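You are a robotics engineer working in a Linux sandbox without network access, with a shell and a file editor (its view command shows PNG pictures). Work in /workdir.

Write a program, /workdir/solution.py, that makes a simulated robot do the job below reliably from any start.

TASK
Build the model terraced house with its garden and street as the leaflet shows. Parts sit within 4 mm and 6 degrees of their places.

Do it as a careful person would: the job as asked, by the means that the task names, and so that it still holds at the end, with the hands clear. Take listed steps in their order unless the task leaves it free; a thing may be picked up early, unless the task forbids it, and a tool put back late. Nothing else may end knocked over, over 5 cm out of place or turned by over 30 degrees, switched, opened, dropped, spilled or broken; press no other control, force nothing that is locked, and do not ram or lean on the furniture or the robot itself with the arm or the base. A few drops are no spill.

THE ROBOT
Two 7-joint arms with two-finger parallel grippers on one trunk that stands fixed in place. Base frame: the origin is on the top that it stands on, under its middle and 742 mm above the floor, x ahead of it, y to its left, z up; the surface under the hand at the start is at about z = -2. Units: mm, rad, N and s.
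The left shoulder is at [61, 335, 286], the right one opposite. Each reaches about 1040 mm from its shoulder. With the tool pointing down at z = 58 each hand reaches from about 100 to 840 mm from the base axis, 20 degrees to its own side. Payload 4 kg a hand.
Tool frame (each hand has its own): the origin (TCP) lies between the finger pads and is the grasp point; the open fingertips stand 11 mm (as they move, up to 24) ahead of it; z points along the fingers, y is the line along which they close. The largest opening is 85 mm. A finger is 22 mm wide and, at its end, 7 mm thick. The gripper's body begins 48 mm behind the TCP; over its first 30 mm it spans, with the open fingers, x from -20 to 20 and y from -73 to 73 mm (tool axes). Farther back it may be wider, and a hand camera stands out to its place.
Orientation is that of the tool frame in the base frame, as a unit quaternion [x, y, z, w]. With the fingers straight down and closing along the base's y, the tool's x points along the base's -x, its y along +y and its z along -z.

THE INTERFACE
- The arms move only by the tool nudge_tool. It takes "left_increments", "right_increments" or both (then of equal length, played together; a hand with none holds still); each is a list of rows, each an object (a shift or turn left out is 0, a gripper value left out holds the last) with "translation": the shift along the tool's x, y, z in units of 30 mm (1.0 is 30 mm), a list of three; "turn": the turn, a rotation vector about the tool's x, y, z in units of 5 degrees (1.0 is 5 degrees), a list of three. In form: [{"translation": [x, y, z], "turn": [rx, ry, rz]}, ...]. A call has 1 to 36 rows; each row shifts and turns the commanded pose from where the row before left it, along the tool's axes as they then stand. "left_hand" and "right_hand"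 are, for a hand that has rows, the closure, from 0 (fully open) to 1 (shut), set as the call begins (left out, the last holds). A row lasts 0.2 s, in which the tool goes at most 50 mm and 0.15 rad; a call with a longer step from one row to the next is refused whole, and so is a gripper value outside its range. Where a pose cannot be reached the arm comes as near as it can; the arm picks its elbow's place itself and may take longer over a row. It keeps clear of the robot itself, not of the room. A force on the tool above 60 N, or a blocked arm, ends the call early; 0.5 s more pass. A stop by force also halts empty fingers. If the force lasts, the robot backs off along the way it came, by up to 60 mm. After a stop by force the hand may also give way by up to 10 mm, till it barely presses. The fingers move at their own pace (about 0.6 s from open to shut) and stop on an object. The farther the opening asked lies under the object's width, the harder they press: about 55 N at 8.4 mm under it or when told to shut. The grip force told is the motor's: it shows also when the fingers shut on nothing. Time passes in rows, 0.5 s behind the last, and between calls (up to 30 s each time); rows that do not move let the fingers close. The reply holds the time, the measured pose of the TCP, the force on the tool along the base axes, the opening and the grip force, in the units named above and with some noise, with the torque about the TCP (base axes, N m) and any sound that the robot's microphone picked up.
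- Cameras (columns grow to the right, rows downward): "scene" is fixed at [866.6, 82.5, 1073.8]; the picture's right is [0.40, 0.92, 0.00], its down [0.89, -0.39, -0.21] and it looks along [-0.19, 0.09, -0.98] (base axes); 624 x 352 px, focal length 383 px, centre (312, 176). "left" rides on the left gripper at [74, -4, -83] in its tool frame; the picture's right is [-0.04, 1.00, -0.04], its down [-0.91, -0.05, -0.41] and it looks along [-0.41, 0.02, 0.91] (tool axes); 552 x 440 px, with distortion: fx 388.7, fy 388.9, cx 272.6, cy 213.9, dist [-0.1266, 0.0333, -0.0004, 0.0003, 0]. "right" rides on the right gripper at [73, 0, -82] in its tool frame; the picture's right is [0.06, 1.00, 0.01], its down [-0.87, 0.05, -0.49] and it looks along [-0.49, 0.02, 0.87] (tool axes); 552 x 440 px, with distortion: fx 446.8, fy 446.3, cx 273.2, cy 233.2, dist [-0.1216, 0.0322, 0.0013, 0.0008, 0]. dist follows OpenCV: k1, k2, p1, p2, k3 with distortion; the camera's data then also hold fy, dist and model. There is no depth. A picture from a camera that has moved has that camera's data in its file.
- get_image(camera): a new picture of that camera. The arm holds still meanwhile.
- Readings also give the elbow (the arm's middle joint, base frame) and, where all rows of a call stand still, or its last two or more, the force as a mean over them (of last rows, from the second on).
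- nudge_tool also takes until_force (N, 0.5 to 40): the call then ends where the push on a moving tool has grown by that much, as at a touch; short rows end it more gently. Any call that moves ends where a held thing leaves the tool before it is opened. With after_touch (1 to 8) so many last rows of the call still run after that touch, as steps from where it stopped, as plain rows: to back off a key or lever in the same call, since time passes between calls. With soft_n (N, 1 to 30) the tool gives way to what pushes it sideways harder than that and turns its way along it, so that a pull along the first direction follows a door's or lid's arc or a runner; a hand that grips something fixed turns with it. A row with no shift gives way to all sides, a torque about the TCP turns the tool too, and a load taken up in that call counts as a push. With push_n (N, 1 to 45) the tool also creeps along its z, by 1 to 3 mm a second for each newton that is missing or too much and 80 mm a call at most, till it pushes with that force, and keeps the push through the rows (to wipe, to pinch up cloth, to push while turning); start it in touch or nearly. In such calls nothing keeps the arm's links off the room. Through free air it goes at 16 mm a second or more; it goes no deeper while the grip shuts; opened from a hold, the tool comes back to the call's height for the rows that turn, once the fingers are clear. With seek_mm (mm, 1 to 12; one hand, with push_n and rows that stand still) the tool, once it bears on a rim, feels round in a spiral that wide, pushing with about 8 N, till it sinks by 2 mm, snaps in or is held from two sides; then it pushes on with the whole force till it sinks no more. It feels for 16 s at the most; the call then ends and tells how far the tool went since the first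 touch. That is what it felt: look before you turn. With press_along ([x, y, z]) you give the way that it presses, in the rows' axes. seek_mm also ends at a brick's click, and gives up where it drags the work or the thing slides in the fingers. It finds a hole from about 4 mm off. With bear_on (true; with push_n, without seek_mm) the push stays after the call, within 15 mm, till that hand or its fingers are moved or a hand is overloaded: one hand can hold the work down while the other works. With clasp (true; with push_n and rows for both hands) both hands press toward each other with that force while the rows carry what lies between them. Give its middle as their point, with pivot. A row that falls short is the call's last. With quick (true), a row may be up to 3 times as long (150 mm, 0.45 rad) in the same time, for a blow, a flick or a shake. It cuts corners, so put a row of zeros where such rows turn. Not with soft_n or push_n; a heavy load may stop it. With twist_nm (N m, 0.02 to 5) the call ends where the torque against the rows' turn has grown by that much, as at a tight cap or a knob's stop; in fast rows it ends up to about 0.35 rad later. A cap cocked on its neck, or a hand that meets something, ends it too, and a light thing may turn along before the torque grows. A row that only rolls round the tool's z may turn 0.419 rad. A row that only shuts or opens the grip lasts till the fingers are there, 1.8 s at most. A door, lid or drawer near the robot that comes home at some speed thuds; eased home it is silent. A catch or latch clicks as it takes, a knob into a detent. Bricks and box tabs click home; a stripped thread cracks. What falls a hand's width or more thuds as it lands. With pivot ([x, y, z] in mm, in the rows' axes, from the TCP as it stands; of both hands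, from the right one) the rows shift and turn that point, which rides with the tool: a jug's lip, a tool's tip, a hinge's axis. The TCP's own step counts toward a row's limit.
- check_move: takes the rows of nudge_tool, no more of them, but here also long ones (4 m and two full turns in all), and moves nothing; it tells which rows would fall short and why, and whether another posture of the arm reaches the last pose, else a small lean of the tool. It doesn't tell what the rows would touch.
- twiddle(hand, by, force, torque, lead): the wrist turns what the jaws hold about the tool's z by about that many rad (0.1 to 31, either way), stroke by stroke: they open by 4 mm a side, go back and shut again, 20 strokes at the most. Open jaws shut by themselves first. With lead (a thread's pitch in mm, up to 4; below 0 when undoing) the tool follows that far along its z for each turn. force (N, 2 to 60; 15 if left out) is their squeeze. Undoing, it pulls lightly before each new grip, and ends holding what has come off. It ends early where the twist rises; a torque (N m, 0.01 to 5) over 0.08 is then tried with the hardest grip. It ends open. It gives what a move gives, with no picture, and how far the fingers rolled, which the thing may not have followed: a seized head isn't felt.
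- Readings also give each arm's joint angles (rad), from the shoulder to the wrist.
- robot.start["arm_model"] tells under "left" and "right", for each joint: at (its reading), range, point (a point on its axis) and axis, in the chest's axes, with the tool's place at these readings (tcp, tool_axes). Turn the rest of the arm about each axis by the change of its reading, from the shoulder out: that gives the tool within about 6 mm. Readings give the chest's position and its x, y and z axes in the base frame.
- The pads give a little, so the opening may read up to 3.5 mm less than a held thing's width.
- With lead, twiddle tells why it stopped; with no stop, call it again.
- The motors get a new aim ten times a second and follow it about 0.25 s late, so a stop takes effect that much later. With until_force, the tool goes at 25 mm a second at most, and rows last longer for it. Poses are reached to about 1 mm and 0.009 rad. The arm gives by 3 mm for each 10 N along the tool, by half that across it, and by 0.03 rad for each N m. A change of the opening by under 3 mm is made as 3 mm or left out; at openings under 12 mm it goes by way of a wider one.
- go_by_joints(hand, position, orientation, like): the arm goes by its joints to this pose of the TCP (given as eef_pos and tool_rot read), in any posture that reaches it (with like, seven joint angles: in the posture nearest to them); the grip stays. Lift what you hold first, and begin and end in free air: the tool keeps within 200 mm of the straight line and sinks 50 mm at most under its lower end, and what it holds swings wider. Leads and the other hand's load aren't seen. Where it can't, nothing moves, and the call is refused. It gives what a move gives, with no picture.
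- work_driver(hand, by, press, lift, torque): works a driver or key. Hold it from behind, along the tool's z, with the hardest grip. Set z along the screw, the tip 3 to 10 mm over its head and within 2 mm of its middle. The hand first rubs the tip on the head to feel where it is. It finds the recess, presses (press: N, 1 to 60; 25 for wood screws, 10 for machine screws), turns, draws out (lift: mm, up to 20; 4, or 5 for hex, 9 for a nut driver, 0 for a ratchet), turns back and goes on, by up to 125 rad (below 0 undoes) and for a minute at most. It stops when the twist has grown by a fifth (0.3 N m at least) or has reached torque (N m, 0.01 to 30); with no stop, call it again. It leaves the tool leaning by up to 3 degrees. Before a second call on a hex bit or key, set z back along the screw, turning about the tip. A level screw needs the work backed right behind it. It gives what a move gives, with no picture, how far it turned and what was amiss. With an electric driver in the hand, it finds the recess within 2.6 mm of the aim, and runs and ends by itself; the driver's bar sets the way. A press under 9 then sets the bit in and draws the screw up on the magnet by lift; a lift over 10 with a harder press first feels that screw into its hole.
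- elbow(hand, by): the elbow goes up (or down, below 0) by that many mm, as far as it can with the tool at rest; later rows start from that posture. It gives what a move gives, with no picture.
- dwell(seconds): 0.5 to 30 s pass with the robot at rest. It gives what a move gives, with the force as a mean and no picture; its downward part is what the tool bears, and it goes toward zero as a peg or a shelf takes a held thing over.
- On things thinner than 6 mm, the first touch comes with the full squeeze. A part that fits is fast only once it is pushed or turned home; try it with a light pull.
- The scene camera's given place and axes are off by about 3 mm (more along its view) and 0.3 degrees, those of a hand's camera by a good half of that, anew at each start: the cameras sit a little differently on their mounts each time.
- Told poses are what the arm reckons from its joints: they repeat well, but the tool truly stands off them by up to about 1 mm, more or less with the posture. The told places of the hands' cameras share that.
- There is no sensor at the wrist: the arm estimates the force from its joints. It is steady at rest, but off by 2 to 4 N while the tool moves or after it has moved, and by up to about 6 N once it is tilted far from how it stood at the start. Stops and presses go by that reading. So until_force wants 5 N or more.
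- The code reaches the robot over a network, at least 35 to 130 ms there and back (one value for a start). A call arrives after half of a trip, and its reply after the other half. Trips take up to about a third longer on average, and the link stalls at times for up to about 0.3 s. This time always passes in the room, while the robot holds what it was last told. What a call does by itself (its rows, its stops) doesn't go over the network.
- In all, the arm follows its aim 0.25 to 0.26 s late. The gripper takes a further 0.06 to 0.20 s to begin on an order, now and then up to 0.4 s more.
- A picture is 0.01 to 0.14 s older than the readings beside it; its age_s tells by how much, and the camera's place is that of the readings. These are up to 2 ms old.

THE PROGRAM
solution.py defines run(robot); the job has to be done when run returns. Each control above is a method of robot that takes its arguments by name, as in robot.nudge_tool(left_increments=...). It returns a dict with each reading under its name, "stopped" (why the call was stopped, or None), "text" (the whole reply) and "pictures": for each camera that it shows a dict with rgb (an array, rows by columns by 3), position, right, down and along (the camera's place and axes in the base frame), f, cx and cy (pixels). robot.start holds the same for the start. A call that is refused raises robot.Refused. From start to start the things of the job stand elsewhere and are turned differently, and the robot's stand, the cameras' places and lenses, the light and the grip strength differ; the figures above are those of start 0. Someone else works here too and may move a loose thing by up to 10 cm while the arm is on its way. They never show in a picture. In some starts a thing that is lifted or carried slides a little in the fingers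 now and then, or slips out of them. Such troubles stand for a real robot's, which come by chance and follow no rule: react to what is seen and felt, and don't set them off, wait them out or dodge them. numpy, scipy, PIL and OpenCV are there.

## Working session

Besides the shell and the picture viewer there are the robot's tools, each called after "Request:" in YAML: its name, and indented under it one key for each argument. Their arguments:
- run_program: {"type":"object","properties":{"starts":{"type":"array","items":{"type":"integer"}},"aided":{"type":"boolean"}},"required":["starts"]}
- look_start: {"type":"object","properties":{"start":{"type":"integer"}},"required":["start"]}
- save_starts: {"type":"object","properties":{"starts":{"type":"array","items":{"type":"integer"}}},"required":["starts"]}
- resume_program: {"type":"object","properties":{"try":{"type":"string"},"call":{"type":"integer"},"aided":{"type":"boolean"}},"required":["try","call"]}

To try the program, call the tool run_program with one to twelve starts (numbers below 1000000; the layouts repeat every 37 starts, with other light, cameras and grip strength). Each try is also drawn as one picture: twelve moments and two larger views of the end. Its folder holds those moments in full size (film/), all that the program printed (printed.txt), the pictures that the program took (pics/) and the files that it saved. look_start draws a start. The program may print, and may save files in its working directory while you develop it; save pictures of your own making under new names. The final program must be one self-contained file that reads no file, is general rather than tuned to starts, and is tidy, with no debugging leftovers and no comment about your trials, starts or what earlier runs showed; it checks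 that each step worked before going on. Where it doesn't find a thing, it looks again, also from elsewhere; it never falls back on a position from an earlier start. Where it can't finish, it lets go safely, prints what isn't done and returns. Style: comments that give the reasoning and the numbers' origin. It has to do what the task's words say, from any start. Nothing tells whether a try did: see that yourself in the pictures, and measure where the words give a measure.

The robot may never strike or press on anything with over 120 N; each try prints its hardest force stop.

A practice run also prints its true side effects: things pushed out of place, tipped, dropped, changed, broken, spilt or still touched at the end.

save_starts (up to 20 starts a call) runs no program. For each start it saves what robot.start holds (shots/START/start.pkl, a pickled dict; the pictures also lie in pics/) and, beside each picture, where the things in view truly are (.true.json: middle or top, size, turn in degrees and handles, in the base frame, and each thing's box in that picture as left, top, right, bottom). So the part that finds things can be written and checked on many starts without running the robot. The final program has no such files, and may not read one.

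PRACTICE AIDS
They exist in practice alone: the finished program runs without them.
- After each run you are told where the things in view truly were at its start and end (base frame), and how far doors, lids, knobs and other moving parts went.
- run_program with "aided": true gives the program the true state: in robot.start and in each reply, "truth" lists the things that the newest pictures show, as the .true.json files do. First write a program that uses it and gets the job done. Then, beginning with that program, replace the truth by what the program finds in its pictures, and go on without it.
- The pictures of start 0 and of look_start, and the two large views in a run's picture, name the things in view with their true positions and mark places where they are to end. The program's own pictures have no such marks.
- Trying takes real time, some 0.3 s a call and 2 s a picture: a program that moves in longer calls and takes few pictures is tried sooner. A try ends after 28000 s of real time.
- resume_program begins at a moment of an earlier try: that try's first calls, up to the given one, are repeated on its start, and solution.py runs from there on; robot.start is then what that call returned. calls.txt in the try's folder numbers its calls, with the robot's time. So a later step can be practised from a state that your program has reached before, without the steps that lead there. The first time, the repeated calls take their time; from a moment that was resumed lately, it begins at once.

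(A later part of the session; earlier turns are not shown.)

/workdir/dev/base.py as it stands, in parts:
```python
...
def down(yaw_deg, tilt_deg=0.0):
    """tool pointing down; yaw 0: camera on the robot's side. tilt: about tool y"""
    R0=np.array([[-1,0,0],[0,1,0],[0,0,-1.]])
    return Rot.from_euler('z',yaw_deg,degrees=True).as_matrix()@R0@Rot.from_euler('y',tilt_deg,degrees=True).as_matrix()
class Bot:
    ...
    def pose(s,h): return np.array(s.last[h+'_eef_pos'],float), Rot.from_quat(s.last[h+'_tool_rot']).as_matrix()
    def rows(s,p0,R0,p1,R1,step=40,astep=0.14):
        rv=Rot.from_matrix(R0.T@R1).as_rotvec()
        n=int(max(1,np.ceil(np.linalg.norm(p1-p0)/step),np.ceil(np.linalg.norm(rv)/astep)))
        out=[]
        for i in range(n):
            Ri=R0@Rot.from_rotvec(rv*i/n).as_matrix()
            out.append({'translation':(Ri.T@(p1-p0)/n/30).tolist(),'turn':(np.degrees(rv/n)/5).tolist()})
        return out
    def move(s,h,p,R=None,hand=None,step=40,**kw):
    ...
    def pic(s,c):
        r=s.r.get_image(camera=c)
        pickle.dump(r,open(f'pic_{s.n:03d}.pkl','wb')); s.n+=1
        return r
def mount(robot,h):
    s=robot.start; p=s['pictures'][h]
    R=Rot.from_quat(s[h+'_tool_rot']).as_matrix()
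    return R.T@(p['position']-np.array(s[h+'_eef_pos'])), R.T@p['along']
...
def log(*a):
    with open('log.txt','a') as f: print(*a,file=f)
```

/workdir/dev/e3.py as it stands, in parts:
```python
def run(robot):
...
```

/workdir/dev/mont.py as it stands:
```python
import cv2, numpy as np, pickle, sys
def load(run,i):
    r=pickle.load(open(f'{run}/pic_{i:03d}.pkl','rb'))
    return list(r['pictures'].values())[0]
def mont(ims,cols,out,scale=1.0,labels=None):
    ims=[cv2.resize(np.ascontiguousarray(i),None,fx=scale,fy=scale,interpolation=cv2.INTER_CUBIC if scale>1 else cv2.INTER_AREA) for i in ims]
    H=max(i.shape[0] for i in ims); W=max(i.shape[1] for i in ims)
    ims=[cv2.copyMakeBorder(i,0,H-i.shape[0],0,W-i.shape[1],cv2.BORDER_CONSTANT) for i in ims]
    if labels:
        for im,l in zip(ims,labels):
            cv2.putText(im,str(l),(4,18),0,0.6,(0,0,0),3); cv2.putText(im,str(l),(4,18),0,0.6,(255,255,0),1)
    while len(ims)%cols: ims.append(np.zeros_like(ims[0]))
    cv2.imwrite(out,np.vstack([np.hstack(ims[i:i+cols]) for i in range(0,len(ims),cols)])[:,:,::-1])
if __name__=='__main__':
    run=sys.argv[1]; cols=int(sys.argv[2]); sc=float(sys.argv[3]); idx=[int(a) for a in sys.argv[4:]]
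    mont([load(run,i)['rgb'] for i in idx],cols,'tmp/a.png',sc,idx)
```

View /workdir/tmp/a.png

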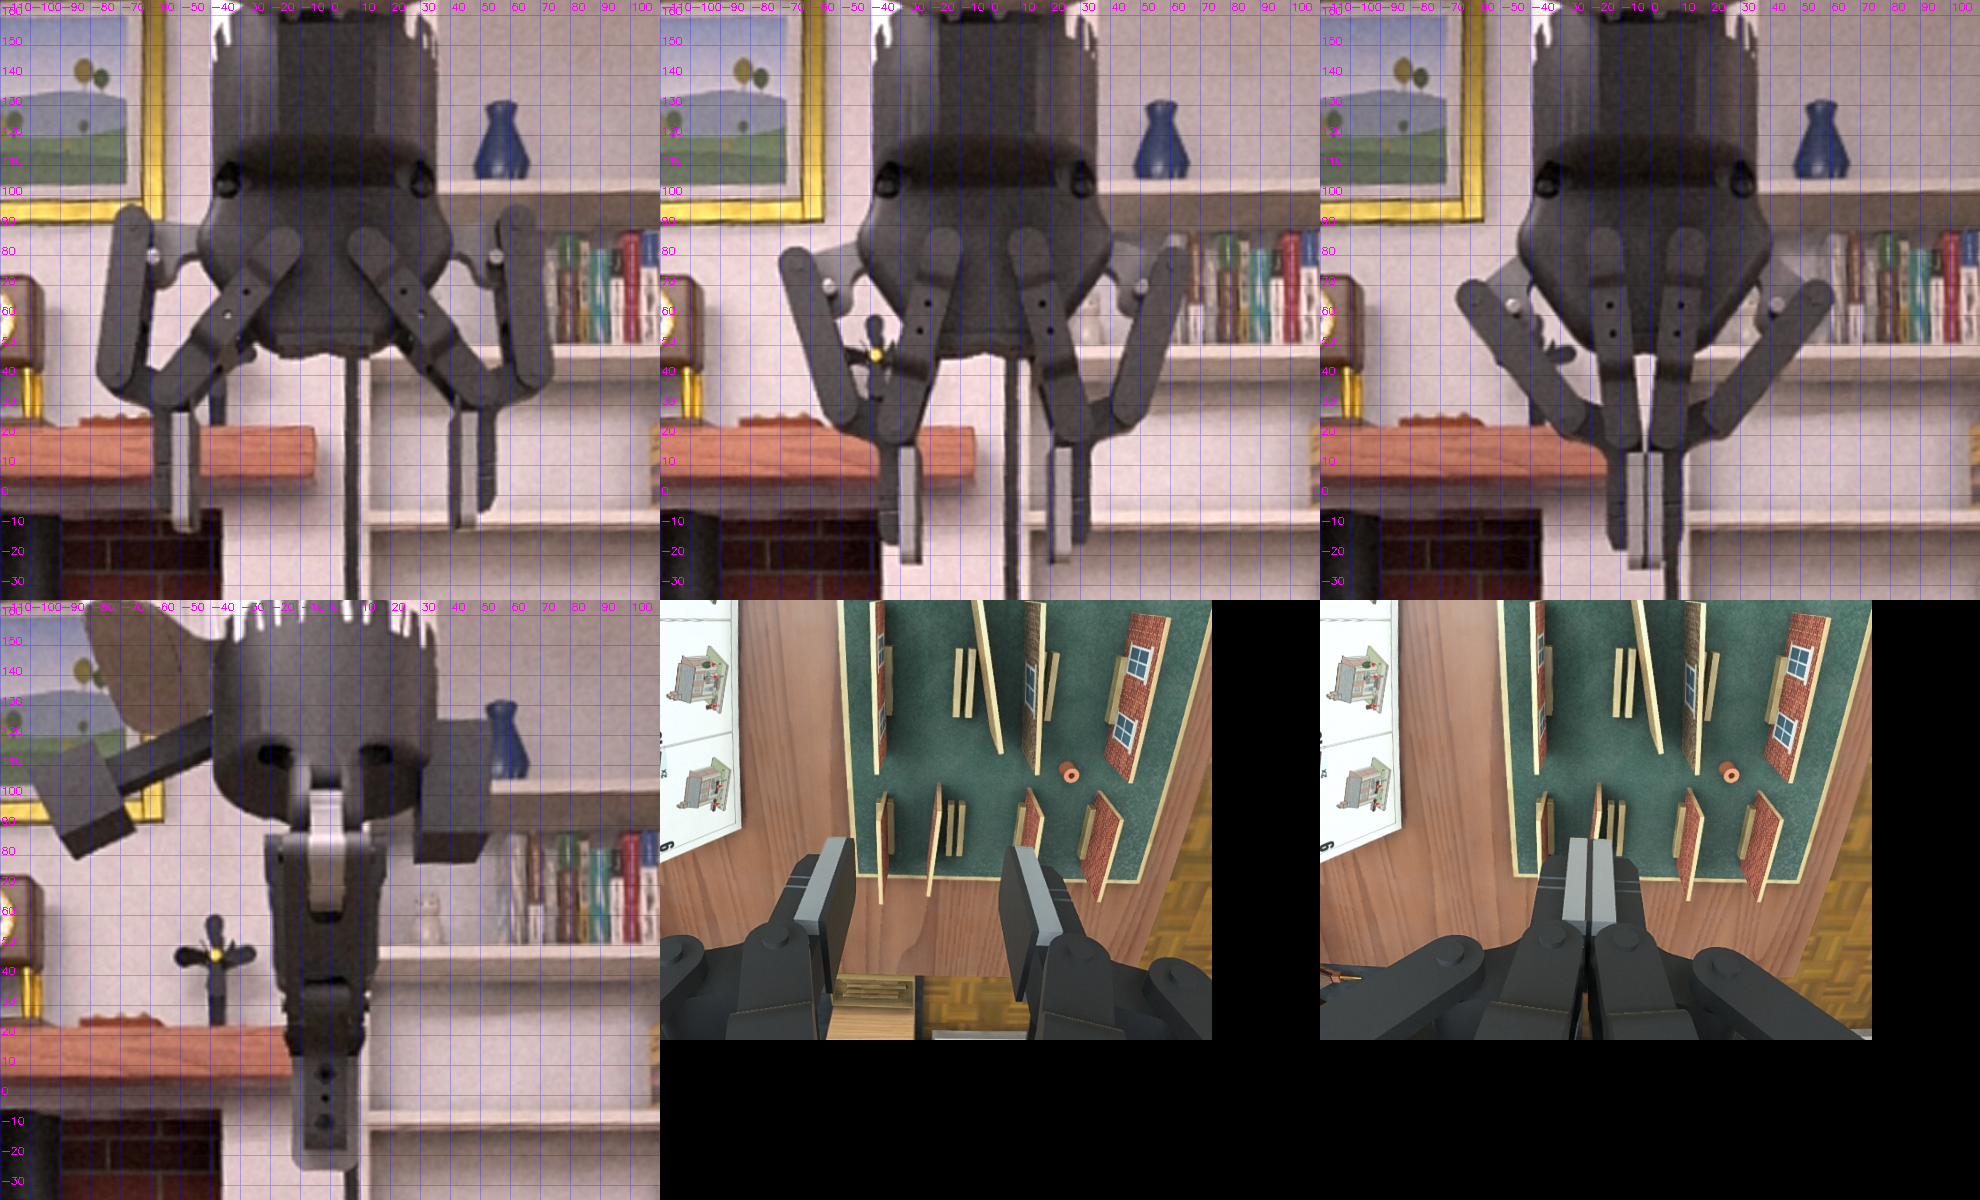

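```bash
cd /workdir
cd dev; cat > t_ik.py <<'EOF'
from base import *
d=pickle.load(open('../shots/0/start.pkl','rb'))
def fk(m,q):
    R=np.eye(3); t=np.array([0,0,285.8]); P=[];A=[]
    for p,a,dq in zip(np.array(m['point']),np.array(m['axis']),q-np.array(m['at'])):
        P.append(R@p+t); A.append(R@a)
        Q=Rot.from_rotvec(a*dq).as_matrix(); t=t+R@(p-Q@p); R=R@Q
    return R@m['tcp']+t, R@np.array(m['tool_axes']).T, np.array(P), np.array(A)
def sim(m,q,p1,R1):
    p0,R0,_,_=fk(m,q); rv=Rot.from_matrix(R0.T@R1).as_rotvec()
    for s in np.linspace(0,1,15)[1:]:
        pt=p0+(p1-p0)*s; Rt=R0@Rot.from_rotvec(rv*s).as_matrix()
        for it in range(4):
            p,R,P,A=fk(m,q); J=np.vstack([np.cross(A,p-P).T/1000,A.T])
            e=np.r_[(pt-p)/1000,Rot.from_matrix(Rt@R.T).as_rotvec()]
            q=q+J.T@np.linalg.solve(J@J.T+1e-5*np.eye(6),e)
    return q
m=d['arm_model']['right']; q=np.array(m['at'])
for p,R,obs in [([400,-30,330],down(-90),[0.857,0.346,0.202,1.367,-0.072,1.44,0.915]),([400,-30,330],down(-187),[1.072,0.36,0.522,1.379,-0.175,1.447,-0.681]),
  ([423.6,-10.9,339],down(-187,-15),[0.838,0.585,0.471,1.023,-0.393,1.808,-0.572]),([256.8,-99.5,251.1],down(-187,-25),[0.937,0.293,0.461,1.829,-0.374,1.431,-0.469]),([281.8,106,251.1],down(-187,-25),[1.07,0.648,0.37,1.248,-0.546,1.597,-0.785]),
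  ([298.7,-104.4,182.3],down(-187,-25),[0.822,0.466,0.436,1.834,-0.417,1.306,-0.316]),([323.7,101.1,182.3],down(-187,-25),[1.009,0.768,0.377,1.257,-0.567,1.506,-0.674])]:
    q=sim(m,q,np.array(p,float),R); print(np.round(q,3),np.round(q-obs,3),np.round(fk(m,np.array(obs))[0]-p,1))
m=d['arm_model']['left']; q=np.array([-0.124,0.372,0.621,1.382,-0.216,1.457,-2.403])
for p,R,obs in [([450.9,410.9,218.2],down(0,15),[0.192,0.518,0.564,1.567,-0.183,1.379,-2.74]),([456.1,482.8,156.7],down(-100,-25),[-0.56,0.641,0.056,1.564,-0.354,1.279,-0.62]),([471.3,626.9,107.5],down(-100,-25),[-0.737,0.916,0.086,1.168,-0.307,1.438,-0.504]),([492.4,603.2,107.5],down(-170,-25),[-0.503,0.976,-0.044,1.033,0.164,1.55,0.265])]:
    q=sim(m,q,np.array(p,float),R); print(np.round(q,3),np.round(q-obs,3),np.round(fk(m,np.array(obs))[0]-p,1))
EOF
python3 t_ik.py
```

```text
[ 0.861  0.343  0.207  1.368 -0.07   1.438  0.915] [ 0.004 -0.003  0.005  0.001  0.002 -0.002 -0.   ] [-0.9  0.6 -1. ]
[ 1.077  0.363  0.533  1.376 -0.183  1.451 -0.673] [ 0.005  0.003  0.011 -0.003 -0.008  0.004  0.008] [ 0.1 -0.4 -0.2]
[ 0.844  0.585  0.486  1.026 -0.402  1.807 -0.573] [ 0.006  0.     0.015  0.003 -0.009 -0.001 -0.001] [-0.3 -0.2  0.1]
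[ 0.939  0.298  0.466  1.823 -0.372  1.44  -0.466] [ 0.002  0.005  0.005 -0.006  0.002  0.009  0.003] [-0.6  0.8 -0.3]
[ 1.078  0.643  0.382  1.256 -0.55   1.592 -0.779] [ 0.008 -0.005  0.012  0.008 -0.004 -0.005  0.006] [ 0.2  0.5 -0.5]
[ 0.839  0.471  0.457  1.831 -0.423  1.31  -0.309] [ 0.017  0.005  0.021 -0.003 -0.006  0.004  0.007] [-0.7 -1.1  0.2]
[ 1.006  0.764  0.379  1.264 -0.57   1.502 -0.666] [-0.003 -0.004  0.002  0.007 -0.003 -0.004  0.008] [-1.   1.1 -0.7]
[ 0.185  0.519  0.554  1.563 -0.181  1.382 -2.743] [-0.007  0.001 -0.01  -0.004  0.002  0.003 -0.003] [-0.3  0.3  0.1]
[-0.572  0.639  0.036  1.566 -0.343  1.272 -0.634] [-0.012 -0.002 -0.02   0.002  0.011 -0.007 -0.014] [ 0.1 -0.3 -0. ]
[-0.742  0.915  0.075  1.169 -0.302  1.437 -0.499] [-0.005 -0.001 -0.011  0.001  0.005 -0.001  0.005] [-0.3  0.8 -0.4]
[-0.512  0.982 -0.058  1.024  0.172  1.558  0.256] [-0.009  0.006 -0.014 -0.009  0.008  0.008 -0.009] [ 0.  -0.9  0.5]
```

```bash
cd /workdir; cat > dev/e4.py <<'EOF'
def run(robot):
    b=Bot(robot); t0=time.time()
    T=robot.start['truth']; x0,y0,_=T[0]['centre']; z0=T[0]['foot_top_z'][0]
    yawn={'left':0,'right':0}
    def go(h,p,yaw,tilt=0,**k):
        p0,_=b.pose(h); n=int(abs(yaw-yawn[h])//120)+1
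        for i in range(1,n+1):
            b.move(h,p0+(np.array(p)-p0)*i/n,down(yawn[h]+(yaw-yawn[h])*i/n,tilt),**k)
        yawn[h]=yaw
    def camat(h,c,yaw,tilt):
        m,_=mount(robot,h); go(h,np.array(c)-down(yaw,tilt)@m,yaw,tilt); b.pic(h)
    go('left',[420,y0+400,290],-180)
    go('right',[420,y0-130,300],-180,-15); b.pic('right')
    for dx,dy in ((-60,-50),(-60,-190),(-60,-330),(120,-330),(120,-190),(120,-50)):
        camat('right',[x0+dx,y0+dy,340],-180,20)
    go('right',[420,y0-300,260],-180)
    for dx,dy in ((-60,410),(-60,260),(-60,110),(120,110),(120,260),(120,410)):
        camat('left',[x0+dx,y0+dy,340],-180,20)
    go('left',[400,y0+400,260],-180)
    def truth(name,near):
        c=[t for t in b.last.get('truth',[]) if t['name']==name]
        return min(c,key=lambda t:np.linalg.norm(np.array(t['centre'][:2])-near[:2])) if c else None
    def st(tag,h,name):
        p,_=b.pose(h); t=truth(name,p)
        log('##',name,tag,b.last['time_s'],'w',b.last[h+'_width'],b.last[h+'_grasp_force'],'F',b.last[h+'_ft_force'],b.last['stopped'],t and (np.round(t['centre']-p,1).tolist(),t['yaw'],t['tilt']))
    T=b.pic('scene')['truth']
    for t in T[1:]:
        name=t['name']; c=np.array(t['centre']); wall='wall' in name
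        h='right' if c[1]<y0-60 else 'left'
        if wall and any('wall' in o['name'] and o is not t and abs(o['centre'][1]-c[1])<60 and abs(o['centre'][0]-c[0])<33 for o in T): continue
        if name in('garden railing','tiled path') or (name=='chimney pot' and c[1]<y0+120) or (not wall and abs(c[1]-y0)<150): continue
        sh=np.array([61,335 if h=='left' else -335]); az=np.degrees(np.arctan2(*(c[:2]-sh)[::-1]))
        w=4 if wall else 6 if name=='slate roof' else min(t['size'][:2])
        yaw=t['yaw']+(90 if t['size'][0]<t['size'][1] else 0)
        yaw=(yaw-(az-180)+90)%180-90+az-180
        z=t['foot_top_z'][1]+24-min(15,t['size'][2]*0.7)
        if name=='slate roof': z=t['foot_top_z'][0]+66+24-10
        if t['tilt']: continue
        hi=np.r_[sh+(c[:2]-sh)*min(1,600/np.linalg.norm(c[:2]-sh)),215]
        go(h,hi,yaw,hand=1-(w+11)/85.2)
        go(h,[c[0],c[1],z+45],yaw); st('above',h,name)
        t2=truth(name,c)
        if t2 and np.linalg.norm(np.array(t2['centre'])-c)>2:
            log('## MOVED',name,c,t2['centre']); go(h,hi,yaw); continue
        go(h,[c[0],c[1],z+20],yaw)
        go(h,[c[0],c[1],z],yaw,until_force=8); st('down',h,name)
        if b.last['stopped']: go(h,[c[0],c[1],z+80],yaw); go(h,hi,yaw); continue
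        b.last=robot.nudge_tool(**{h+'_increments':[{}],h+'_hand':1.0}); st('shut',h,name)
        ok=True
        for tag,p in (('lift',[c[0],c[1],z+80]),('hi',hi),('carry',hi+[-100,0,20]),('back',hi),('low',[c[0],c[1],z+80]),('low2',[c[0],c[1],z+18])):
            go(h,p,yaw); st(tag,h,name)
            if tag=='lift' and name in ('yard wall','slate roof','bay window','chimney stack'): 
                b.pic(h); b.pic('scene')
            if b.last['stopped'] or b.last[h+'_width']<0.5:
                log('## LOST',b.last['text']); ok=False; b.pic(h); log(b.pic('scene')['truth']); break
        if ok:
            go(h,[c[0],c[1],z],yaw,until_force=8); st('put',h,name)
            b.last=robot.nudge_tool(**{h+'_increments':[{}],h+'_hand':1-(w+11)/85.2})
            go(h,[c[0],c[1],z+80],yaw)
        go(h,hi,yaw)
        if not wall and h=='right' or name=='plain brick wall': go('right',[420,y0-300,230],yawn['right'])
    print('real',time.time()-t0)
EOF
cat dev/base.py dev/e4.py > solution.py
```

```text
(no output)
```

Request:
run_program:
  starts: [0,1,2,3,4,5,6,7,8,9,10,11]
  aided: true

```text
start 0: the program ran to its end; ended at 297 s after 225 calls; force stops 0; side effects: none; picture: runs/007_start0/film.png
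truly, at the start (base frame, mm): model house plot middle [550.0, 170.0, 77.0], turned 92.0 degrees; yard wall middle [582.0, -46.0, 38.0], turned -83.0 degrees; front door wall middle [542.0, -31.0, 38.0], turned 104.0 degrees; two window wall middle [455.0, -53.0, 38.0], turned -88.0 degrees; two window wall middle [670.0, -47.0, 38.0], turned 92.0 degrees; plain brick wall middle [602.0, -196.0, 38.0], turned -88.0 degrees; plain brick wall middle [674.0, -194.0, 38.0], turned 91.0 degrees; plain brick wall middle [460.0, -208.0, 38.0], turned -89.0 degrees; plain brick wall middle [509.0, -196.0, 38.0], turned -93.0 degrees; bay window middle [652.0, 384.0, 29.0], turned -177.0 degrees; bay roof middle [600.0, 341.0, 12.0], turned -134.0 degrees; slate roof middle [443.0, 411.0, 49.0], turned 76.0 degrees; chimney stack middle [651.0, 515.0, 18.0], turned -149.0 degrees; chimney pot middle [635.0, -127.0, 16.0], turned 169.0 degrees; tiled path middle [706.0, 531.0, 11.0], turned 171.0 degrees; garden railing middle [678.0, 326.0, 22.0], turned 147.0 degrees
truly, at the end (base frame, mm): model house plot middle [550.0, 170.0, 77.0], turned 92.0 degrees; yard wall middle [583.0, -45.0, 38.0], turned -83.0 degrees; front door wall middle [543.0, -29.0, 38.0], turned 104.0 degrees; two window wall middle [455.0, -53.0, 38.0], turned -88.0 degrees; two window wall middle [670.0, -47.0, 38.0], turned 92.0 degrees; plain brick wall middle [603.0, -197.0, 38.0], turned -88.0 degrees; plain brick wall middle [671.0, -196.0, 38.0], turned 92.0 degrees; plain brick wall middle [460.0, -208.0, 38.0], turned -89.0 degrees; plain brick wall middle [510.0, -195.0, 38.0], turned -93.0 degrees; bay window middle [651.0, 383.0, 29.0], turned -177.0 degrees; bay roof middle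 [600.0, 342.0, 12.0], turned -133.0 degrees; slate roof middle [443.0, 411.0, 49.0], turned 76.0 degrees; chimney stack middle [651.0, 515.0, 18.0], turned -149.0 degrees; chimney pot middle [635.0, -127.0, 16.0], turned 169.0 degrees; tiled path middle [706.0, 531.0, 11.0], turned 171.0 degrees; garden railing middle [678.0, 326.0, 22.0], turned 147.0 degrees
STOP stopped in row 1 (right hand): the force on the tool changed by as much as was asked; the commanded pose now lies on the row's line, as far along as the tool got
real 352.9731869697571

start 1: the program ran to its end; ended at 184 s after 158 calls; force stops 0; side effects: none; picture: runs/007_start1/film.png
truly, at the start (base frame, mm): model house plot middle [507.0, 91.0, 66.0], turned 99.0 degrees; yard wall middle [521.0, -133.0, 30.0], turned -104.0 degrees; front door wall middle [471.0, -132.0, 30.0], turned 85.0 degrees; two window wall middle [385.0, -143.0, 30.0], turned -92.0 degrees; two window wall middle [592.0, -130.0, 30.0], turned 73.0 degrees; plain brick wall middle [507.0, -277.0, 30.0], turned -110.0 degrees; plain brick wall middle [578.0, -284.0, 30.0], turned 90.0 degrees; plain brick wall middle [404.0, -274.0, 30.0], turned -97.0 degrees; plain brick wall middle [485.0, -256.0, 30.0], turned -106.0 degrees; bay window middle [632.0, 256.0, 21.0], turned -75.0 degrees; bay roof middle [582.0, 316.0, 4.0], turned 75.0 degrees; slate roof middle [393.0, 324.0, 39.0], turned -148.0 degrees; chimney stack middle [516.0, 361.0, 11.0], turned -59.0 degrees; chimney pot middle [507.0, -54.0, 8.0], turned 32.0 degrees; chimney pot middle [662.0, 33.0, 8.0], turned -74.0 degrees; tiled path middle [649.0, 525.0, -3.0], turned -179.0 degrees
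truly, at the end (base frame, mm): model house plot middle [507.0, 91.0, 66.0], turned 99.0 degrees; yard wall middle [501.0, -130.0, 10.0], turned -95.0 degrees; front door wall middle [468.0, -132.0, 30.0], turned 85.0 degrees; two window wall middle [385.0, -143.0, 30.0], turned -92.0 degrees; two window wall middle [567.0, -122.0, 8.0], turned 79.0 degrees; plain brick wall middle [489.0, -274.0, 10.0], turned -95.0 degrees; plain brick wall middle [552.0, -284.0, 8.0], turned 86.0 degrees; plain brick wall middle [404.0, -271.0, 30.0], turned -97.0 degrees; plain brick wall middle [471.0, -253.0, 12.0], turned -102.0 degrees; bay window middle [633.0, 256.0, 21.0], turned -75.0 degrees; bay roof middle [581.0, 315.0, 4.0], turned 76.0 degrees; slate roof middle [393.0, 324.0, 39.0], turned -148.0 degrees; chimney stack middle [517.0, 361.0, 11.0], turned -59.0 degrees; tiled path middle [649.0, 525.0, -3.0], turned -179.0 degrees; garden railing middle [679.0, 241.0, 14.0], turned -70.0 degrees; garden railing middle [639.0, 339.0, 14.0], turned 69.0 degrees
STOP stopped in row 3 (right hand): the held thing left the tool; the commanded pose is now the measured one
real 229.8566734790802

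start 2: the program ran to its end; ended at 276 s after 218 calls; force stops 0; side effects: none; picture: runs/007_start2/film.png
truly, at the start (base frame, mm): model house plot middle [524.0, 168.0, 74.0], turned 91.0 degrees; yard wall middle [541.0, -29.0, 37.0], turned -87.0 degrees; front door wall middle [610.0, -39.0, 37.0], turned 97.0 degrees; two window wall middle [477.0, -33.0, 37.0], turned -93.0 degrees; two window wall middle [666.0, -37.0, 37.0], turned 93.0 degrees; plain brick wall middle [580.0, -185.0, 37.0], turned -90.0 degrees; plain brick wall middle [673.0, -167.0, 37.0], turned -87.0 degrees; plain brick wall middle [492.0, -166.0, 37.0], turned -103.0 degrees; plain brick wall middle [537.0, -175.0, 37.0], turned -87.0 degrees; bay window middle [605.0, 344.0, 28.0], turned 59.0 degrees; bay roof middle [431.0, 558.0, 12.0], turned 164.0 degrees; slate roof middle [471.0, 396.0, 48.0], turned 177.0 degrees; chimney stack middle [619.0, 554.0, 18.0], turned -100.0 degrees; chimney pot middle [714.0, 63.0, 16.0], turned 93.0 degrees; chimney pot middle [642.0, -73.0, 16.0], turned 110.0 degrees; tiled path middle [538.0, 629.0, 4.0], turned -88.0 degrees
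truly, at the end (base frame, mm): model house plot middle [524.0, 168.0, 74.0], turned 91.0 degrees; yard wall middle [572.0, -30.0, 16.0], turned -87.0 degrees; front door wall middle [634.0, -37.0, 22.0], turned 92.0 degrees; two window wall middle [504.0, -35.0, 16.0], turned -90.0 degrees; two window wall middle [665.0, -36.0, 37.0], turned 93.0 degrees; plain brick wall middle [580.0, -185.0, 37.0], turned -90.0 degrees; plain brick wall middle [673.0, -167.0, 37.0], turned -87.0 degrees; plain brick wall middle [491.0, -167.0, 37.0], turned -103.0 degrees; plain brick wall middle [537.0, -175.0, 37.0], turned -87.0 degrees; bay window middle [603.0, 343.0, 28.0], turned 59.0 degrees; bay roof middle [432.0, 562.0, 12.0], turned 164.0 degrees; slate roof middle [470.0, 395.0, 48.0], turned 177.0 degrees; chimney stack middle [619.0, 553.0, 18.0], turned -100.0 degrees; chimney pot middle [714.0, 63.0, 16.0], turned 93.0 degrees; tiled path middle [538.0, 629.0, 4.0], turned -88.0 degrees; garden railing middle [632.0, 462.0, 21.0], turned -39.0 degrees
STOP stopped in row 1 (right hand): the force on the tool changed by as much as was asked; the commanded pose now lies on the row's line, as far along as the tool got
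STOP stopped in row 1 (right hand): the force on the tool changed by as much as was asked; the commanded pose now lies on the row's line, as far along as the tool got
real 327.8766243457794

start 3: the program ran to its end; ended at 283 s after 223 calls; force stops 0; side effects: none; picture: runs/007_start3/film.png
truly, at the start (base frame, mm): model house plot middle [565.0, 85.0, 71.0], turned 89.0 degrees; yard wall middle [451.0, -131.0, 34.0], turned -87.0 degrees; front door wall middle [589.0, -126.0, 34.0], turned 92.0 degrees; two window wall middle [671.0, -132.0, 34.0], turned -90.0 degrees; two window wall middle [532.0, -133.0, 34.0], turned -90.0 degrees; plain brick wall middle [586.0, -263.0, 34.0], turned -104.0 degrees; plain brick wall middle [672.0, -274.0, 34.0], turned -90.0 degrees; plain brick wall middle [437.0, -268.0, 34.0], turned -82.0 degrees; plain brick wall middle [520.0, -287.0, 34.0], turned -78.0 degrees; bay window middle [711.0, 147.0, 24.0], turned -68.0 degrees; bay roof middle [696.0, 309.0, 8.0], turned -119.0 degrees; slate roof middle [499.0, 316.0, 44.0], turned 132.0 degrees; chimney stack middle [607.0, 400.0, 14.0], turned -121.0 degrees; chimney pot middle [561.0, -78.0, 11.0], turned 70.0 degrees; chimney pot middle [617.0, 247.0, 11.0], turned -109.0 degrees; tiled path middle [609.0, 480.0, 7.0], turned -15.0 degrees
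truly, at the end (base frame, mm): model house plot middle [565.0, 85.0, 71.0], turned 89.0 degrees; yard wall middle [466.0, -133.0, 16.0], turned -88.0 degrees; front door wall middle [562.0, -126.0, 17.0], turned 90.0 degrees; two window wall middle [671.0, -132.0, 34.0], turned -90.0 degrees; two window wall middle [561.0, -136.0, 20.0], turned -89.0 degrees; plain brick wall middle [586.0, -263.0, 34.0], turned -104.0 degrees; plain brick wall middle [672.0, -274.0, 34.0], turned -90.0 degrees; plain brick wall middle [437.0, -267.0, 34.0], turned -82.0 degrees; plain brick wall middle [535.0, -289.0, 16.0], turned -91.0 degrees; bay window middle [711.0, 147.0, 24.0], turned -68.0 degrees; bay roof middle [695.0, 310.0, 8.0], turned -118.0 degrees; slate roof middle [498.0, 317.0, 44.0], turned 132.0 degrees; chimney stack middle [607.0, 400.0, 14.0], turned -121.0 degrees; chimney pot middle [616.0, 247.0, 11.0], turned -109.0 degrees; tiled path middle [609.0, 480.0, 7.0], turned -15.0 degrees; garden railing middle [696.0, 397.0, 17.0], turned 93.0 degrees
STOP stopped in row 1 (right hand): the force on the tool changed by as much as was asked; the commanded pose now lies on the row's line, as far along as the tool got
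STOP stopped in row 1 (right hand): the force on the tool changed by as much as was asked; the commanded pose now lies on the row's line, as far along as the tool got
real 329.2245285511017

start 4: the program ran to its end; ended at 202 s after 183 calls; force stops 0; side effects: none; picture: runs/007_start4/film.png
truly, at the start (base frame, mm): model house plot middle [520.0, 175.0, 68.0], turned 85.0 degrees; yard wall middle [475.0, -56.0, 32.0], turned -90.0 degrees; front door wall middle [574.0, -54.0, 32.0], turned -100.0 degrees; two window wall middle [407.0, -45.0, 32.0], turned -94.0 degrees; two window wall middle [617.0, -54.0, 32.0], turned -94.0 degrees; plain brick wall middle [578.0, -179.0, 32.0], turned -76.0 degrees; plain brick wall middle [620.0, -196.0, 32.0], turned -94.0 degrees; plain brick wall middle [397.0, -201.0, 32.0], turned -89.0 degrees; plain brick wall middle [467.0, -198.0, 32.0], turned -88.0 degrees; bay window middle [704.0, 53.0, 23.0], turned -33.0 degrees; bay roof middle [610.0, 356.0, 6.0], turned 165.0 degrees; slate roof middle [498.0, 409.0, 42.0], turned 145.0 degrees; chimney stack middle [607.0, 464.0, 12.0], turned -15.0 degrees; chimney pot middle [678.0, 203.0, 10.0], turned 60.0 degrees; chimney pot middle [658.0, 180.0, 10.0], turned 99.0 degrees; tiled path middle [709.0, 541.0, 6.0], turned 10.0 degrees
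truly, at the end (base frame, mm): model house plot middle [520.0, 175.0, 68.0], turned 85.0 degrees; yard wall middle [475.0, -57.0, 32.0], turned -90.0 degrees; front door wall middle [575.0, -54.0, 32.0], turned -100.0 degrees; two window wall middle [408.0, -45.0, 32.0], turned -94.0 degrees; two window wall middle [617.0, -55.0, 32.0], turned -94.0 degrees; plain brick wall middle [578.0, -179.0, 32.0], turned -76.0 degrees; plain brick wall middle [620.0, -197.0, 32.0], turned -94.0 degrees; plain brick wall middle [397.0, -201.0, 32.0], turned -89.0 degrees; plain brick wall middle [466.0, -197.0, 32.0], turned -88.0 degrees; bay window middle [703.0, 53.0, 23.0], turned -33.0 degrees; bay roof middle [610.0, 356.0, 6.0], turned 165.0 degrees; slate roof middle [498.0, 409.0, 42.0], turned 145.0 degrees; chimney stack middle [607.0, 464.0, 12.0], turned -15.0 degrees; chimney pot middle [678.0, 203.0, 10.0], turned 60.0 degrees; chimney pot middle [658.0, 180.0, 10.0], turned 99.0 degrees; tiled path middle [709.0, 541.0, 6.0], turned 10.0 degrees
STOP stopped in row 3 (right hand): the held thing left the tool; the commanded pose is now the measured one
real 226.16318821907043

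start 5: the program ran to its end; ended at 181 s after 163 calls; force stops 0; side effects: none; picture: runs/007_start5/film.png
truly, at the start (base frame, mm): model house plot middle [537.0, 52.0, 77.0], turned 85.0 degrees; yard wall middle [495.0, -147.0, 38.0], turned 84.0 degrees; front door wall middle [400.0, -141.0, 38.0], turned -96.0 degrees; two window wall middle [623.0, -176.0, 38.0], turned -97.0 degrees; two window wall middle [567.0, -154.0, 38.0], turned 84.0 degrees; plain brick wall middle [524.0, -300.0, 38.0], turned -85.0 degrees; plain brick wall middle [639.0, -306.0, 38.0], turned -99.0 degrees; plain brick wall middle [393.0, -304.0, 38.0], turned -87.0 degrees; plain brick wall middle [495.0, -275.0, 38.0], turned -92.0 degrees; bay window middle [651.0, 201.0, 28.0], turned -35.0 degrees; bay roof middle [710.0, 257.0, 11.0], turned -175.0 degrees; slate roof middle [515.0, 319.0, 49.0], turned 111.0 degrees; chimney stack middle [632.0, 338.0, 17.0], turned 44.0 degrees; chimney pot middle [688.0, 76.0, 15.0], turned -2.0 degrees; chimney pot middle [671.0, 17.0, 15.0], turned -34.0 degrees; tiled path middle [737.0, 426.0, 10.0], turned -95.0 degrees
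truly, at the end (base frame, mm): model house plot middle [537.0, 52.0, 77.0], turned 85.0 degrees; yard wall middle [496.0, -148.0, 38.0], turned 84.0 degrees; front door wall middle [401.0, -141.0, 38.0], turned -96.0 degrees; two window wall middle [624.0, -176.0, 38.0], turned -97.0 degrees; two window wall middle [564.0, -155.0, 38.0], turned 84.0 degrees; plain brick wall middle [524.0, -300.0, 38.0], turned -85.0 degrees; plain brick wall middle [639.0, -306.0, 38.0], turned -99.0 degrees; plain brick wall middle [393.0, -304.0, 38.0], turned -87.0 degrees; plain brick wall middle [495.0, -275.0, 38.0], turned -92.0 degrees; bay window middle [651.0, 201.0, 28.0], turned -35.0 degrees; bay roof middle [710.0, 257.0, 11.0], turned -175.0 degrees; slate roof middle [517.0, 320.0, 49.0], turned 109.0 degrees; chimney stack middle [632.0, 338.0, 17.0], turned 44.0 degrees; chimney pot middle [688.0, 76.0, 15.0], turned -2.0 degrees; chimney pot middle [671.0, 17.0, 15.0], turned -34.0 degrees; tiled path middle [737.0, 426.0, 10.0], turned -95.0 degrees
STOP stopped in row 2 (left hand): the held thing left the tool; the commanded pose is now the measured one
real 227.07690978050232

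start 6: the program ran to its end; ended at 171 s after 170 calls; force stops 0; side effects: none; picture: runs/007_start6/film.png
truly, at the start (base frame, mm): model house plot middle [516.0, 40.0, 73.0], turned 82.0 degrees; yard wall middle [493.0, -193.0, 34.0], turned 88.0 degrees; front door wall middle [539.0, -183.0, 34.0], turned -91.0 degrees; two window wall middle [422.0, -190.0, 34.0], turned 88.0 degrees; two window wall middle [612.0, -192.0, 34.0], turned -86.0 degrees; plain brick wall middle [536.0, -349.0, 34.0], turned -99.0 degrees; plain brick wall middle [603.0, -357.0, 34.0], turned -75.0 degrees; plain brick wall middle [404.0, -343.0, 34.0], turned -94.0 degrees; plain brick wall middle [506.0, -332.0, 34.0], turned -103.0 degrees; bay window middle [553.0, 191.0, 25.0], turned -5.0 degrees; bay roof middle [665.0, 14.0, 7.0], turned -13.0 degrees; slate roof middle [404.0, 273.0, 45.0], turned 177.0 degrees; chimney stack middle [587.0, 345.0, 14.0], turned -107.0 degrees; chimney pot middle [677.0, -254.0, 11.0], turned -119.0 degrees; chimney pot middle [621.0, 207.0, 11.0], turned -161.0 degrees; tiled path middle [631.0, 450.0, 7.0], turned 176.0 degrees
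truly, at the end (base frame, mm): model house plot middle [516.0, 40.0, 73.0], turned 82.0 degrees; yard wall middle [493.0, -194.0, 34.0], turned 88.0 degrees; front door wall middle [539.0, -183.0, 34.0], turned -91.0 degrees; two window wall middle [419.0, -191.0, 34.0], turned 88.0 degrees; two window wall middle [588.0, -196.0, 12.0], turned -92.0 degrees; plain brick wall middle [518.0, -348.0, 13.0], turned -92.0 degrees; plain brick wall middle [583.0, -367.0, 12.0], turned -87.0 degrees; plain brick wall middle [363.0, -338.0, 2.0], turned -98.0 degrees; plain brick wall middle [506.0, -331.0, 13.0], turned -92.0 degrees; bay window middle [554.0, 191.0, 25.0], turned -5.0 degrees; bay roof middle [665.0, 14.0, 7.0], turned -13.0 degrees; slate roof middle [404.0, 273.0, 45.0], turned 177.0 degrees; chimney stack middle [587.0, 345.0, 14.0], turned -107.0 degrees; chimney pot middle [677.0, -254.0, 11.0], turned -119.0 degrees; chimney pot middle [621.0, 207.0, 11.0], turned -161.0 degrees; tiled path middle [631.0, 450.0, 7.0], turned 176.0 degrees
STOP stopped in row 1 (right hand): the force on the tool changed by as much as was asked; the commanded pose now lies on the row's line, as far along as the tool got
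real 216.2781846523285

start 7: the program ran to its end; ended at 240 s after 188 calls; force stops 0; side effects: model upper2 was dropped, not set down; picture: runs/007_start7/film.png
truly, at the start (base frame, mm): model house plot middle [486.0, 68.0, 65.0], turned 82.0 degrees; yard wall middle [366.0, -154.0, 28.0], turned 91.0 degrees; front door wall middle [541.0, -166.0, 28.0], turned 95.0 degrees; two window wall middle [578.0, -176.0, 28.0], turned -76.0 degrees; two window wall middle [446.0, -160.0, 28.0], turned -83.0 degrees; plain brick wall middle [513.0, -297.0, 28.0], turned -89.0 degrees; plain brick wall middle [573.0, -308.0, 28.0], turned -93.0 degrees; plain brick wall middle [393.0, -299.0, 28.0], turned 89.0 degrees; plain brick wall middle [460.0, -300.0, 28.0], turned 89.0 degrees; bay window middle [497.0, 216.0, 20.0], turned 53.0 degrees; bay roof middle [569.0, 245.0, 3.0], turned -28.0 degrees; slate roof middle [388.0, 293.0, 39.0], turned -97.0 degrees; chimney stack middle [567.0, 414.0, 9.0], turned -20.0 degrees; chimney pot middle [656.0, -45.0, 7.0], turned 72.0 degrees; chimney pot middle [624.0, -215.0, 7.0], turned 134.0 degrees; tiled path middle [491.0, 536.0, -5.0], turned -8.0 degrees
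truly, at the end (base frame, mm): model house plot middle [486.0, 68.0, 65.0], turned 82.0 degrees; yard wall middle [366.0, -154.0, 28.0], turned 91.0 degrees; front door wall middle [541.0, -168.0, 28.0], turned 95.0 degrees; two window wall middle [597.0, -164.0, 13.0], turned -76.0 degrees; two window wall middle [462.0, -162.0, 11.0], turned -95.0 degrees; plain brick wall middle [526.0, -296.0, 11.0], turned -91.0 degrees; plain brick wall middle [602.0, -310.0, 11.0], turned -89.0 degrees; plain brick wall middle [393.0, -299.0, 28.0], turned 89.0 degrees; plain brick wall middle [460.0, -300.0, 28.0], turned 89.0 degrees; bay window middle [497.0, 216.0, 20.0], turned 53.0 degrees; bay roof middle [569.0, 245.0, 3.0], turned -28.0 degrees; slate roof middle [388.0, 293.0, 39.0], turned -97.0 degrees; chimney stack middle [569.0, 352.0, 9.0], turned -15.0 degrees; chimney pot middle [656.0, -45.0, 7.0], turned 72.0 degrees; tiled path middle [491.0, 536.0, -5.0], turned -8.0 degrees; garden railing middle [639.0, 269.0, 13.0], turned 176.0 degrees
STOP stopped in row 1 (right hand): the force on the tool changed by as much as was asked; the commanded pose now lies on the row's line, as far along as the tool got
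STOP stopped in row 2 (right hand): the held thing left the tool; the commanded pose is now the measured one
STOP stopped in row 1 (right hand): the held thing left the tool; the commanded pose is now the measured one
STOP stopped in row 1 (right hand): the force on the tool changed by as much as was asked; the commanded pose now lies on the row's line, as far along as the tool got
STOP stopped in row 1 (right hand): the force on the tool changed by as much as was asked; the commanded pose now lies on the row's line, as far along as the tool got
real 283.1286127567291

start 8: the program ran to its end; ended at 271 s after 212 calls; force stops 0; side effects: none; picture: runs/007_start8/film.png
truly, at the start (base frame, mm): model house plot middle [548.0, 88.0, 73.0], turned 99.0 degrees; yard wall middle [659.0, -109.0, 36.0], turned 110.0 degrees; front door wall middle [456.0, -127.0, 36.0], turned -78.0 degrees; two window wall middle [614.0, -116.0, 36.0], turned 94.0 degrees; two window wall middle [525.0, -125.0, 36.0], turned -105.0 degrees; plain brick wall middle [641.0, -243.0, 36.0], turned -69.0 degrees; plain brick wall middle [679.0, -272.0, 36.0], turned -72.0 degrees; plain brick wall middle [465.0, -261.0, 36.0], turned -86.0 degrees; plain brick wall middle [573.0, -254.0, 36.0], turned -81.0 degrees; bay window middle [709.0, 170.0, 27.0], turned -111.0 degrees; bay roof middle [566.0, 340.0, 10.0], turned 41.0 degrees; slate roof middle [441.0, 292.0, 46.0], turned -86.0 degrees; chimney stack middle [544.0, 396.0, 16.0], turned -30.0 degrees; chimney pot middle [685.0, 285.0, 14.0], turned -79.0 degrees; chimney pot middle [561.0, 278.0, 14.0], turned 32.0 degrees; tiled path middle [503.0, 492.0, 10.0], turned 133.0 degrees
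truly, at the end (base frame, mm): model house plot middle [548.0, 88.0, 73.0], turned 99.0 degrees; yard wall middle [659.0, -108.0, 36.0], turned 110.0 degrees; front door wall middle [457.0, -127.0, 36.0], turned -78.0 degrees; two window wall middle [616.0, -113.0, 36.0], turned 94.0 degrees; two window wall middle [528.0, -126.0, 36.0], turned -105.0 degrees; plain brick wall middle [623.0, -249.0, 20.0], turned -77.0 degrees; plain brick wall middle [654.0, -288.0, 16.0], turned -77.0 degrees; plain brick wall middle [465.0, -261.0, 36.0], turned -86.0 degrees; plain brick wall middle [574.0, -255.0, 36.0], turned -81.0 degrees; bay window middle [709.0, 170.0, 27.0], turned -111.0 degrees; bay roof middle [566.0, 340.0, 10.0], turned 41.0 degrees; slate roof middle [442.0, 292.0, 46.0], turned -86.0 degrees; chimney stack middle [544.0, 396.0, 16.0], turned -30.0 degrees; chimney pot middle [686.0, 284.0, 14.0], turned -79.0 degrees; chimney pot middle [637.0, 258.0, 14.0], turned 73.0 degrees; tiled path middle [503.0, 492.0, 10.0], turned 133.0 degrees
STOP stopped in row 1 (right hand): the force on the tool changed by as much as was asked; the commanded pose now lies on the row's line, as far along as the tool got
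real 311.0216624736786

start 9: the program ran to its end; ended at 283 s after 225 calls; force stops 0; side effects: none; picture: runs/007_start9/film.png
truly, at the start (base frame, mm): model house plot middle [539.0, 149.0, 75.0], turned 83.0 degrees; yard wall middle [603.0, -76.0, 37.0], turned -95.0 degrees; front door wall middle [639.0, -87.0, 37.0], turned -85.0 degrees; two window wall middle [432.0, -53.0, 37.0], turned -107.0 degrees; two window wall middle [517.0, -76.0, 37.0], turned -93.0 degrees; plain brick wall middle [592.0, -218.0, 37.0], turned -93.0 degrees; plain brick wall middle [651.0, -227.0, 37.0], turned -93.0 degrees; plain brick wall middle [456.0, -198.0, 37.0], turned -85.0 degrees; plain brick wall middle [493.0, -202.0, 37.0], turned -88.0 degrees; bay window middle [659.0, 364.0, 28.0], turned -66.0 degrees; bay roof middle [608.0, 376.0, 10.0], turned -109.0 degrees; slate roof middle [509.0, 381.0, 48.0], turned 90.0 degrees; chimney stack middle [640.0, 440.0, 17.0], turned 144.0 degrees; chimney pot middle [554.0, -105.0, 14.0], turned 33.0 degrees; chimney pot middle [679.0, -59.0, 14.0], turned -113.0 degrees; tiled path middle [558.0, 558.0, 10.0], turned -118.0 degrees
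truly, at the end (base frame, mm): model house plot middle [539.0, 149.0, 75.0], turned 83.0 degrees; yard wall middle [603.0, -76.0, 37.0], turned -95.0 degrees; front door wall middle [638.0, -86.0, 37.0], turned -85.0 degrees; two window wall middle [432.0, -53.0, 37.0], turned -107.0 degrees; two window wall middle [517.0, -76.0, 37.0], turned -93.0 degrees; plain brick wall middle [592.0, -219.0, 37.0], turned -93.0 degrees; plain brick wall middle [651.0, -226.0, 37.0], turned -93.0 degrees; plain brick wall middle [434.0, -198.0, 19.0], turned -90.0 degrees; plain brick wall middle [471.0, -208.0, 20.0], turned -90.0 degrees; bay window middle [660.0, 364.0, 28.0], turned -66.0 degrees; bay roof middle [608.0, 377.0, 10.0], turned -109.0 degrees; slate roof middle [509.0, 381.0, 48.0], turned 90.0 degrees; chimney stack middle [640.0, 441.0, 17.0], turned 144.0 degrees; chimney pot middle [554.0, -105.0, 14.0], turned 33.0 degrees; chimney pot middle [679.0, -59.0, 14.0], turned -113.0 degrees; tiled path middle [558.0, 558.0, 10.0], turned -118.0 degrees
STOP stopped in row 1 (right hand): the force on the tool changed by as much as was asked; the commanded pose now lies on the row's line, as far along as the tool got
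real 333.81218814849854

start 10: the program ran to its end; ended at 303 s after 241 calls; force stops 0; side effects: none; picture: runs/007_start10/film.png
truly, at the start (base frame, mm): model house plot middle [541.0, 67.0, 76.0], turned 92.0 degrees; yard wall middle [600.0, -125.0, 39.0], turned 92.0 degrees; front door wall middle [669.0, -123.0, 39.0], turned 92.0 degrees; two window wall middle [461.0, -139.0, 39.0], turned -88.0 degrees; two window wall middle [530.0, -127.0, 39.0], turned -88.0 degrees; plain brick wall middle [576.0, -270.0, 39.0], turned -71.0 degrees; plain brick wall middle [657.0, -252.0, 39.0], turned -93.0 degrees; plain brick wall middle [479.0, -268.0, 39.0], turned -94.0 degrees; plain brick wall middle [534.0, -269.0, 39.0], turned -88.0 degrees; bay window middle [608.0, 281.0, 29.0], turned 172.0 degrees; bay roof middle [624.0, 340.0, 13.0], turned -54.0 degrees; slate roof middle [419.0, 292.0, 49.0], turned -178.0 degrees; chimney stack middle [422.0, 409.0, 19.0], turned -1.0 degrees; chimney pot middle [702.0, 139.0, 16.0], turned 4.0 degrees; chimney pot middle [680.0, 306.0, 16.0], turned -141.0 degrees; tiled path middle [561.0, 523.0, 10.0], turned 153.0 degrees
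truly, at the end (base frame, mm): model house plot middle [541.0, 67.0, 76.0], turned 92.0 degrees; yard wall middle [600.0, -126.0, 39.0], turned 92.0 degrees; front door wall middle [666.0, -122.0, 39.0], turned 92.0 degrees; two window wall middle [461.0, -139.0, 39.0], turned -88.0 degrees; two window wall middle [530.0, -126.0, 39.0], turned -88.0 degrees; plain brick wall middle [608.0, -259.0, 21.0], turned -81.0 degrees; plain brick wall middle [678.0, -252.0, 21.0], turned -85.0 degrees; plain brick wall middle [479.0, -268.0, 39.0], turned -94.0 degrees; plain brick wall middle [534.0, -270.0, 39.0], turned -88.0 degrees; bay window middle [607.0, 280.0, 29.0], turned 172.0 degrees; slate roof middle [420.0, 293.0, 49.0], turned -178.0 degrees; chimney stack middle [421.0, 409.0, 19.0], turned -1.0 degrees; chimney pot middle [702.0, 139.0, 16.0], turned 4.0 degrees; chimney pot middle [680.0, 306.0, 16.0], turned -141.0 degrees; tiled path middle [561.0, 523.0, 10.0], turned 153.0 degrees; garden railing middle [688.0, 236.0, 22.0], turned 47.0 degrees
real 360.1407980918884

start 11: the program ran to its end; ended at 217 s after 200 calls; force stops 0; side effects: none; picture: runs/007_start11/film.png
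truly, at the start (base frame, mm): model house plot middle [540.0, 93.0, 70.0], turned -172.0 degrees; yard wall middle [655.0, -161.0, 32.0], turned -88.0 degrees; front door wall middle [434.0, -127.0, 32.0], turned -84.0 degrees; two window wall middle [528.0, -131.0, 32.0], turned 85.0 degrees; two window wall middle [571.0, -130.0, 32.0], turned 65.0 degrees; plain brick wall middle [601.0, -276.0, 32.0], turned -91.0 degrees; plain brick wall middle [655.0, -288.0, 32.0], turned -95.0 degrees; plain brick wall middle [445.0, -269.0, 32.0], turned 85.0 degrees; plain brick wall middle [515.0, -275.0, 32.0], turned 85.0 degrees; bay window middle [776.0, 285.0, 23.0], turned 122.0 degrees; bay roof middle [785.0, 353.0, 6.0], turned 1.0 degrees; slate roof middle [491.0, 334.0, 43.0], turned 130.0 degrees; chimney stack middle [651.0, 470.0, 12.0], turned -22.0 degrees; chimney pot middle [706.0, -132.0, 10.0], turned -64.0 degrees; chimney pot middle [753.0, 207.0, 10.0], turned 173.0 degrees; tiled path middle [752.0, 442.0, 5.0], turned -7.0 degrees
truly, at the end (base frame, mm): model house plot middle [540.0, 93.0, 70.0], turned -172.0 degrees; yard wall middle [655.0, -161.0, 32.0], turned -88.0 degrees; front door wall middle [462.0, -126.0, 14.0], turned -86.0 degrees; two window wall middle [528.0, -131.0, 32.0], turned 85.0 degrees; two window wall middle [571.0, -130.0, 32.0], turned 65.0 degrees; plain brick wall middle [583.0, -275.0, 14.0], turned -101.0 degrees; plain brick wall middle [655.0, -287.0, 32.0], turned -95.0 degrees; plain brick wall middle [445.0, -268.0, 32.0], turned 85.0 degrees; plain brick wall middle [515.0, -276.0, 32.0], turned 85.0 degrees; bay window middle [776.0, 285.0, 23.0], turned 122.0 degrees; bay roof middle [785.0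, 353.0, 6.0], turned 1.0 degrees; slate roof middle [491.0, 334.0, 43.0], turned 130.0 degrees; chimney stack middle [651.0, 470.0, 12.0], turned -22.0 degrees; chimney pot middle [753.0, 207.0, 10.0], turned 173.0 degrees; tiled path middle [752.0, 442.0, 5.0], turned -7.0 degrees; garden railing middle [738.0, 129.0, 15.0], turned 23.0 degrees
real 248.20220732688904
```

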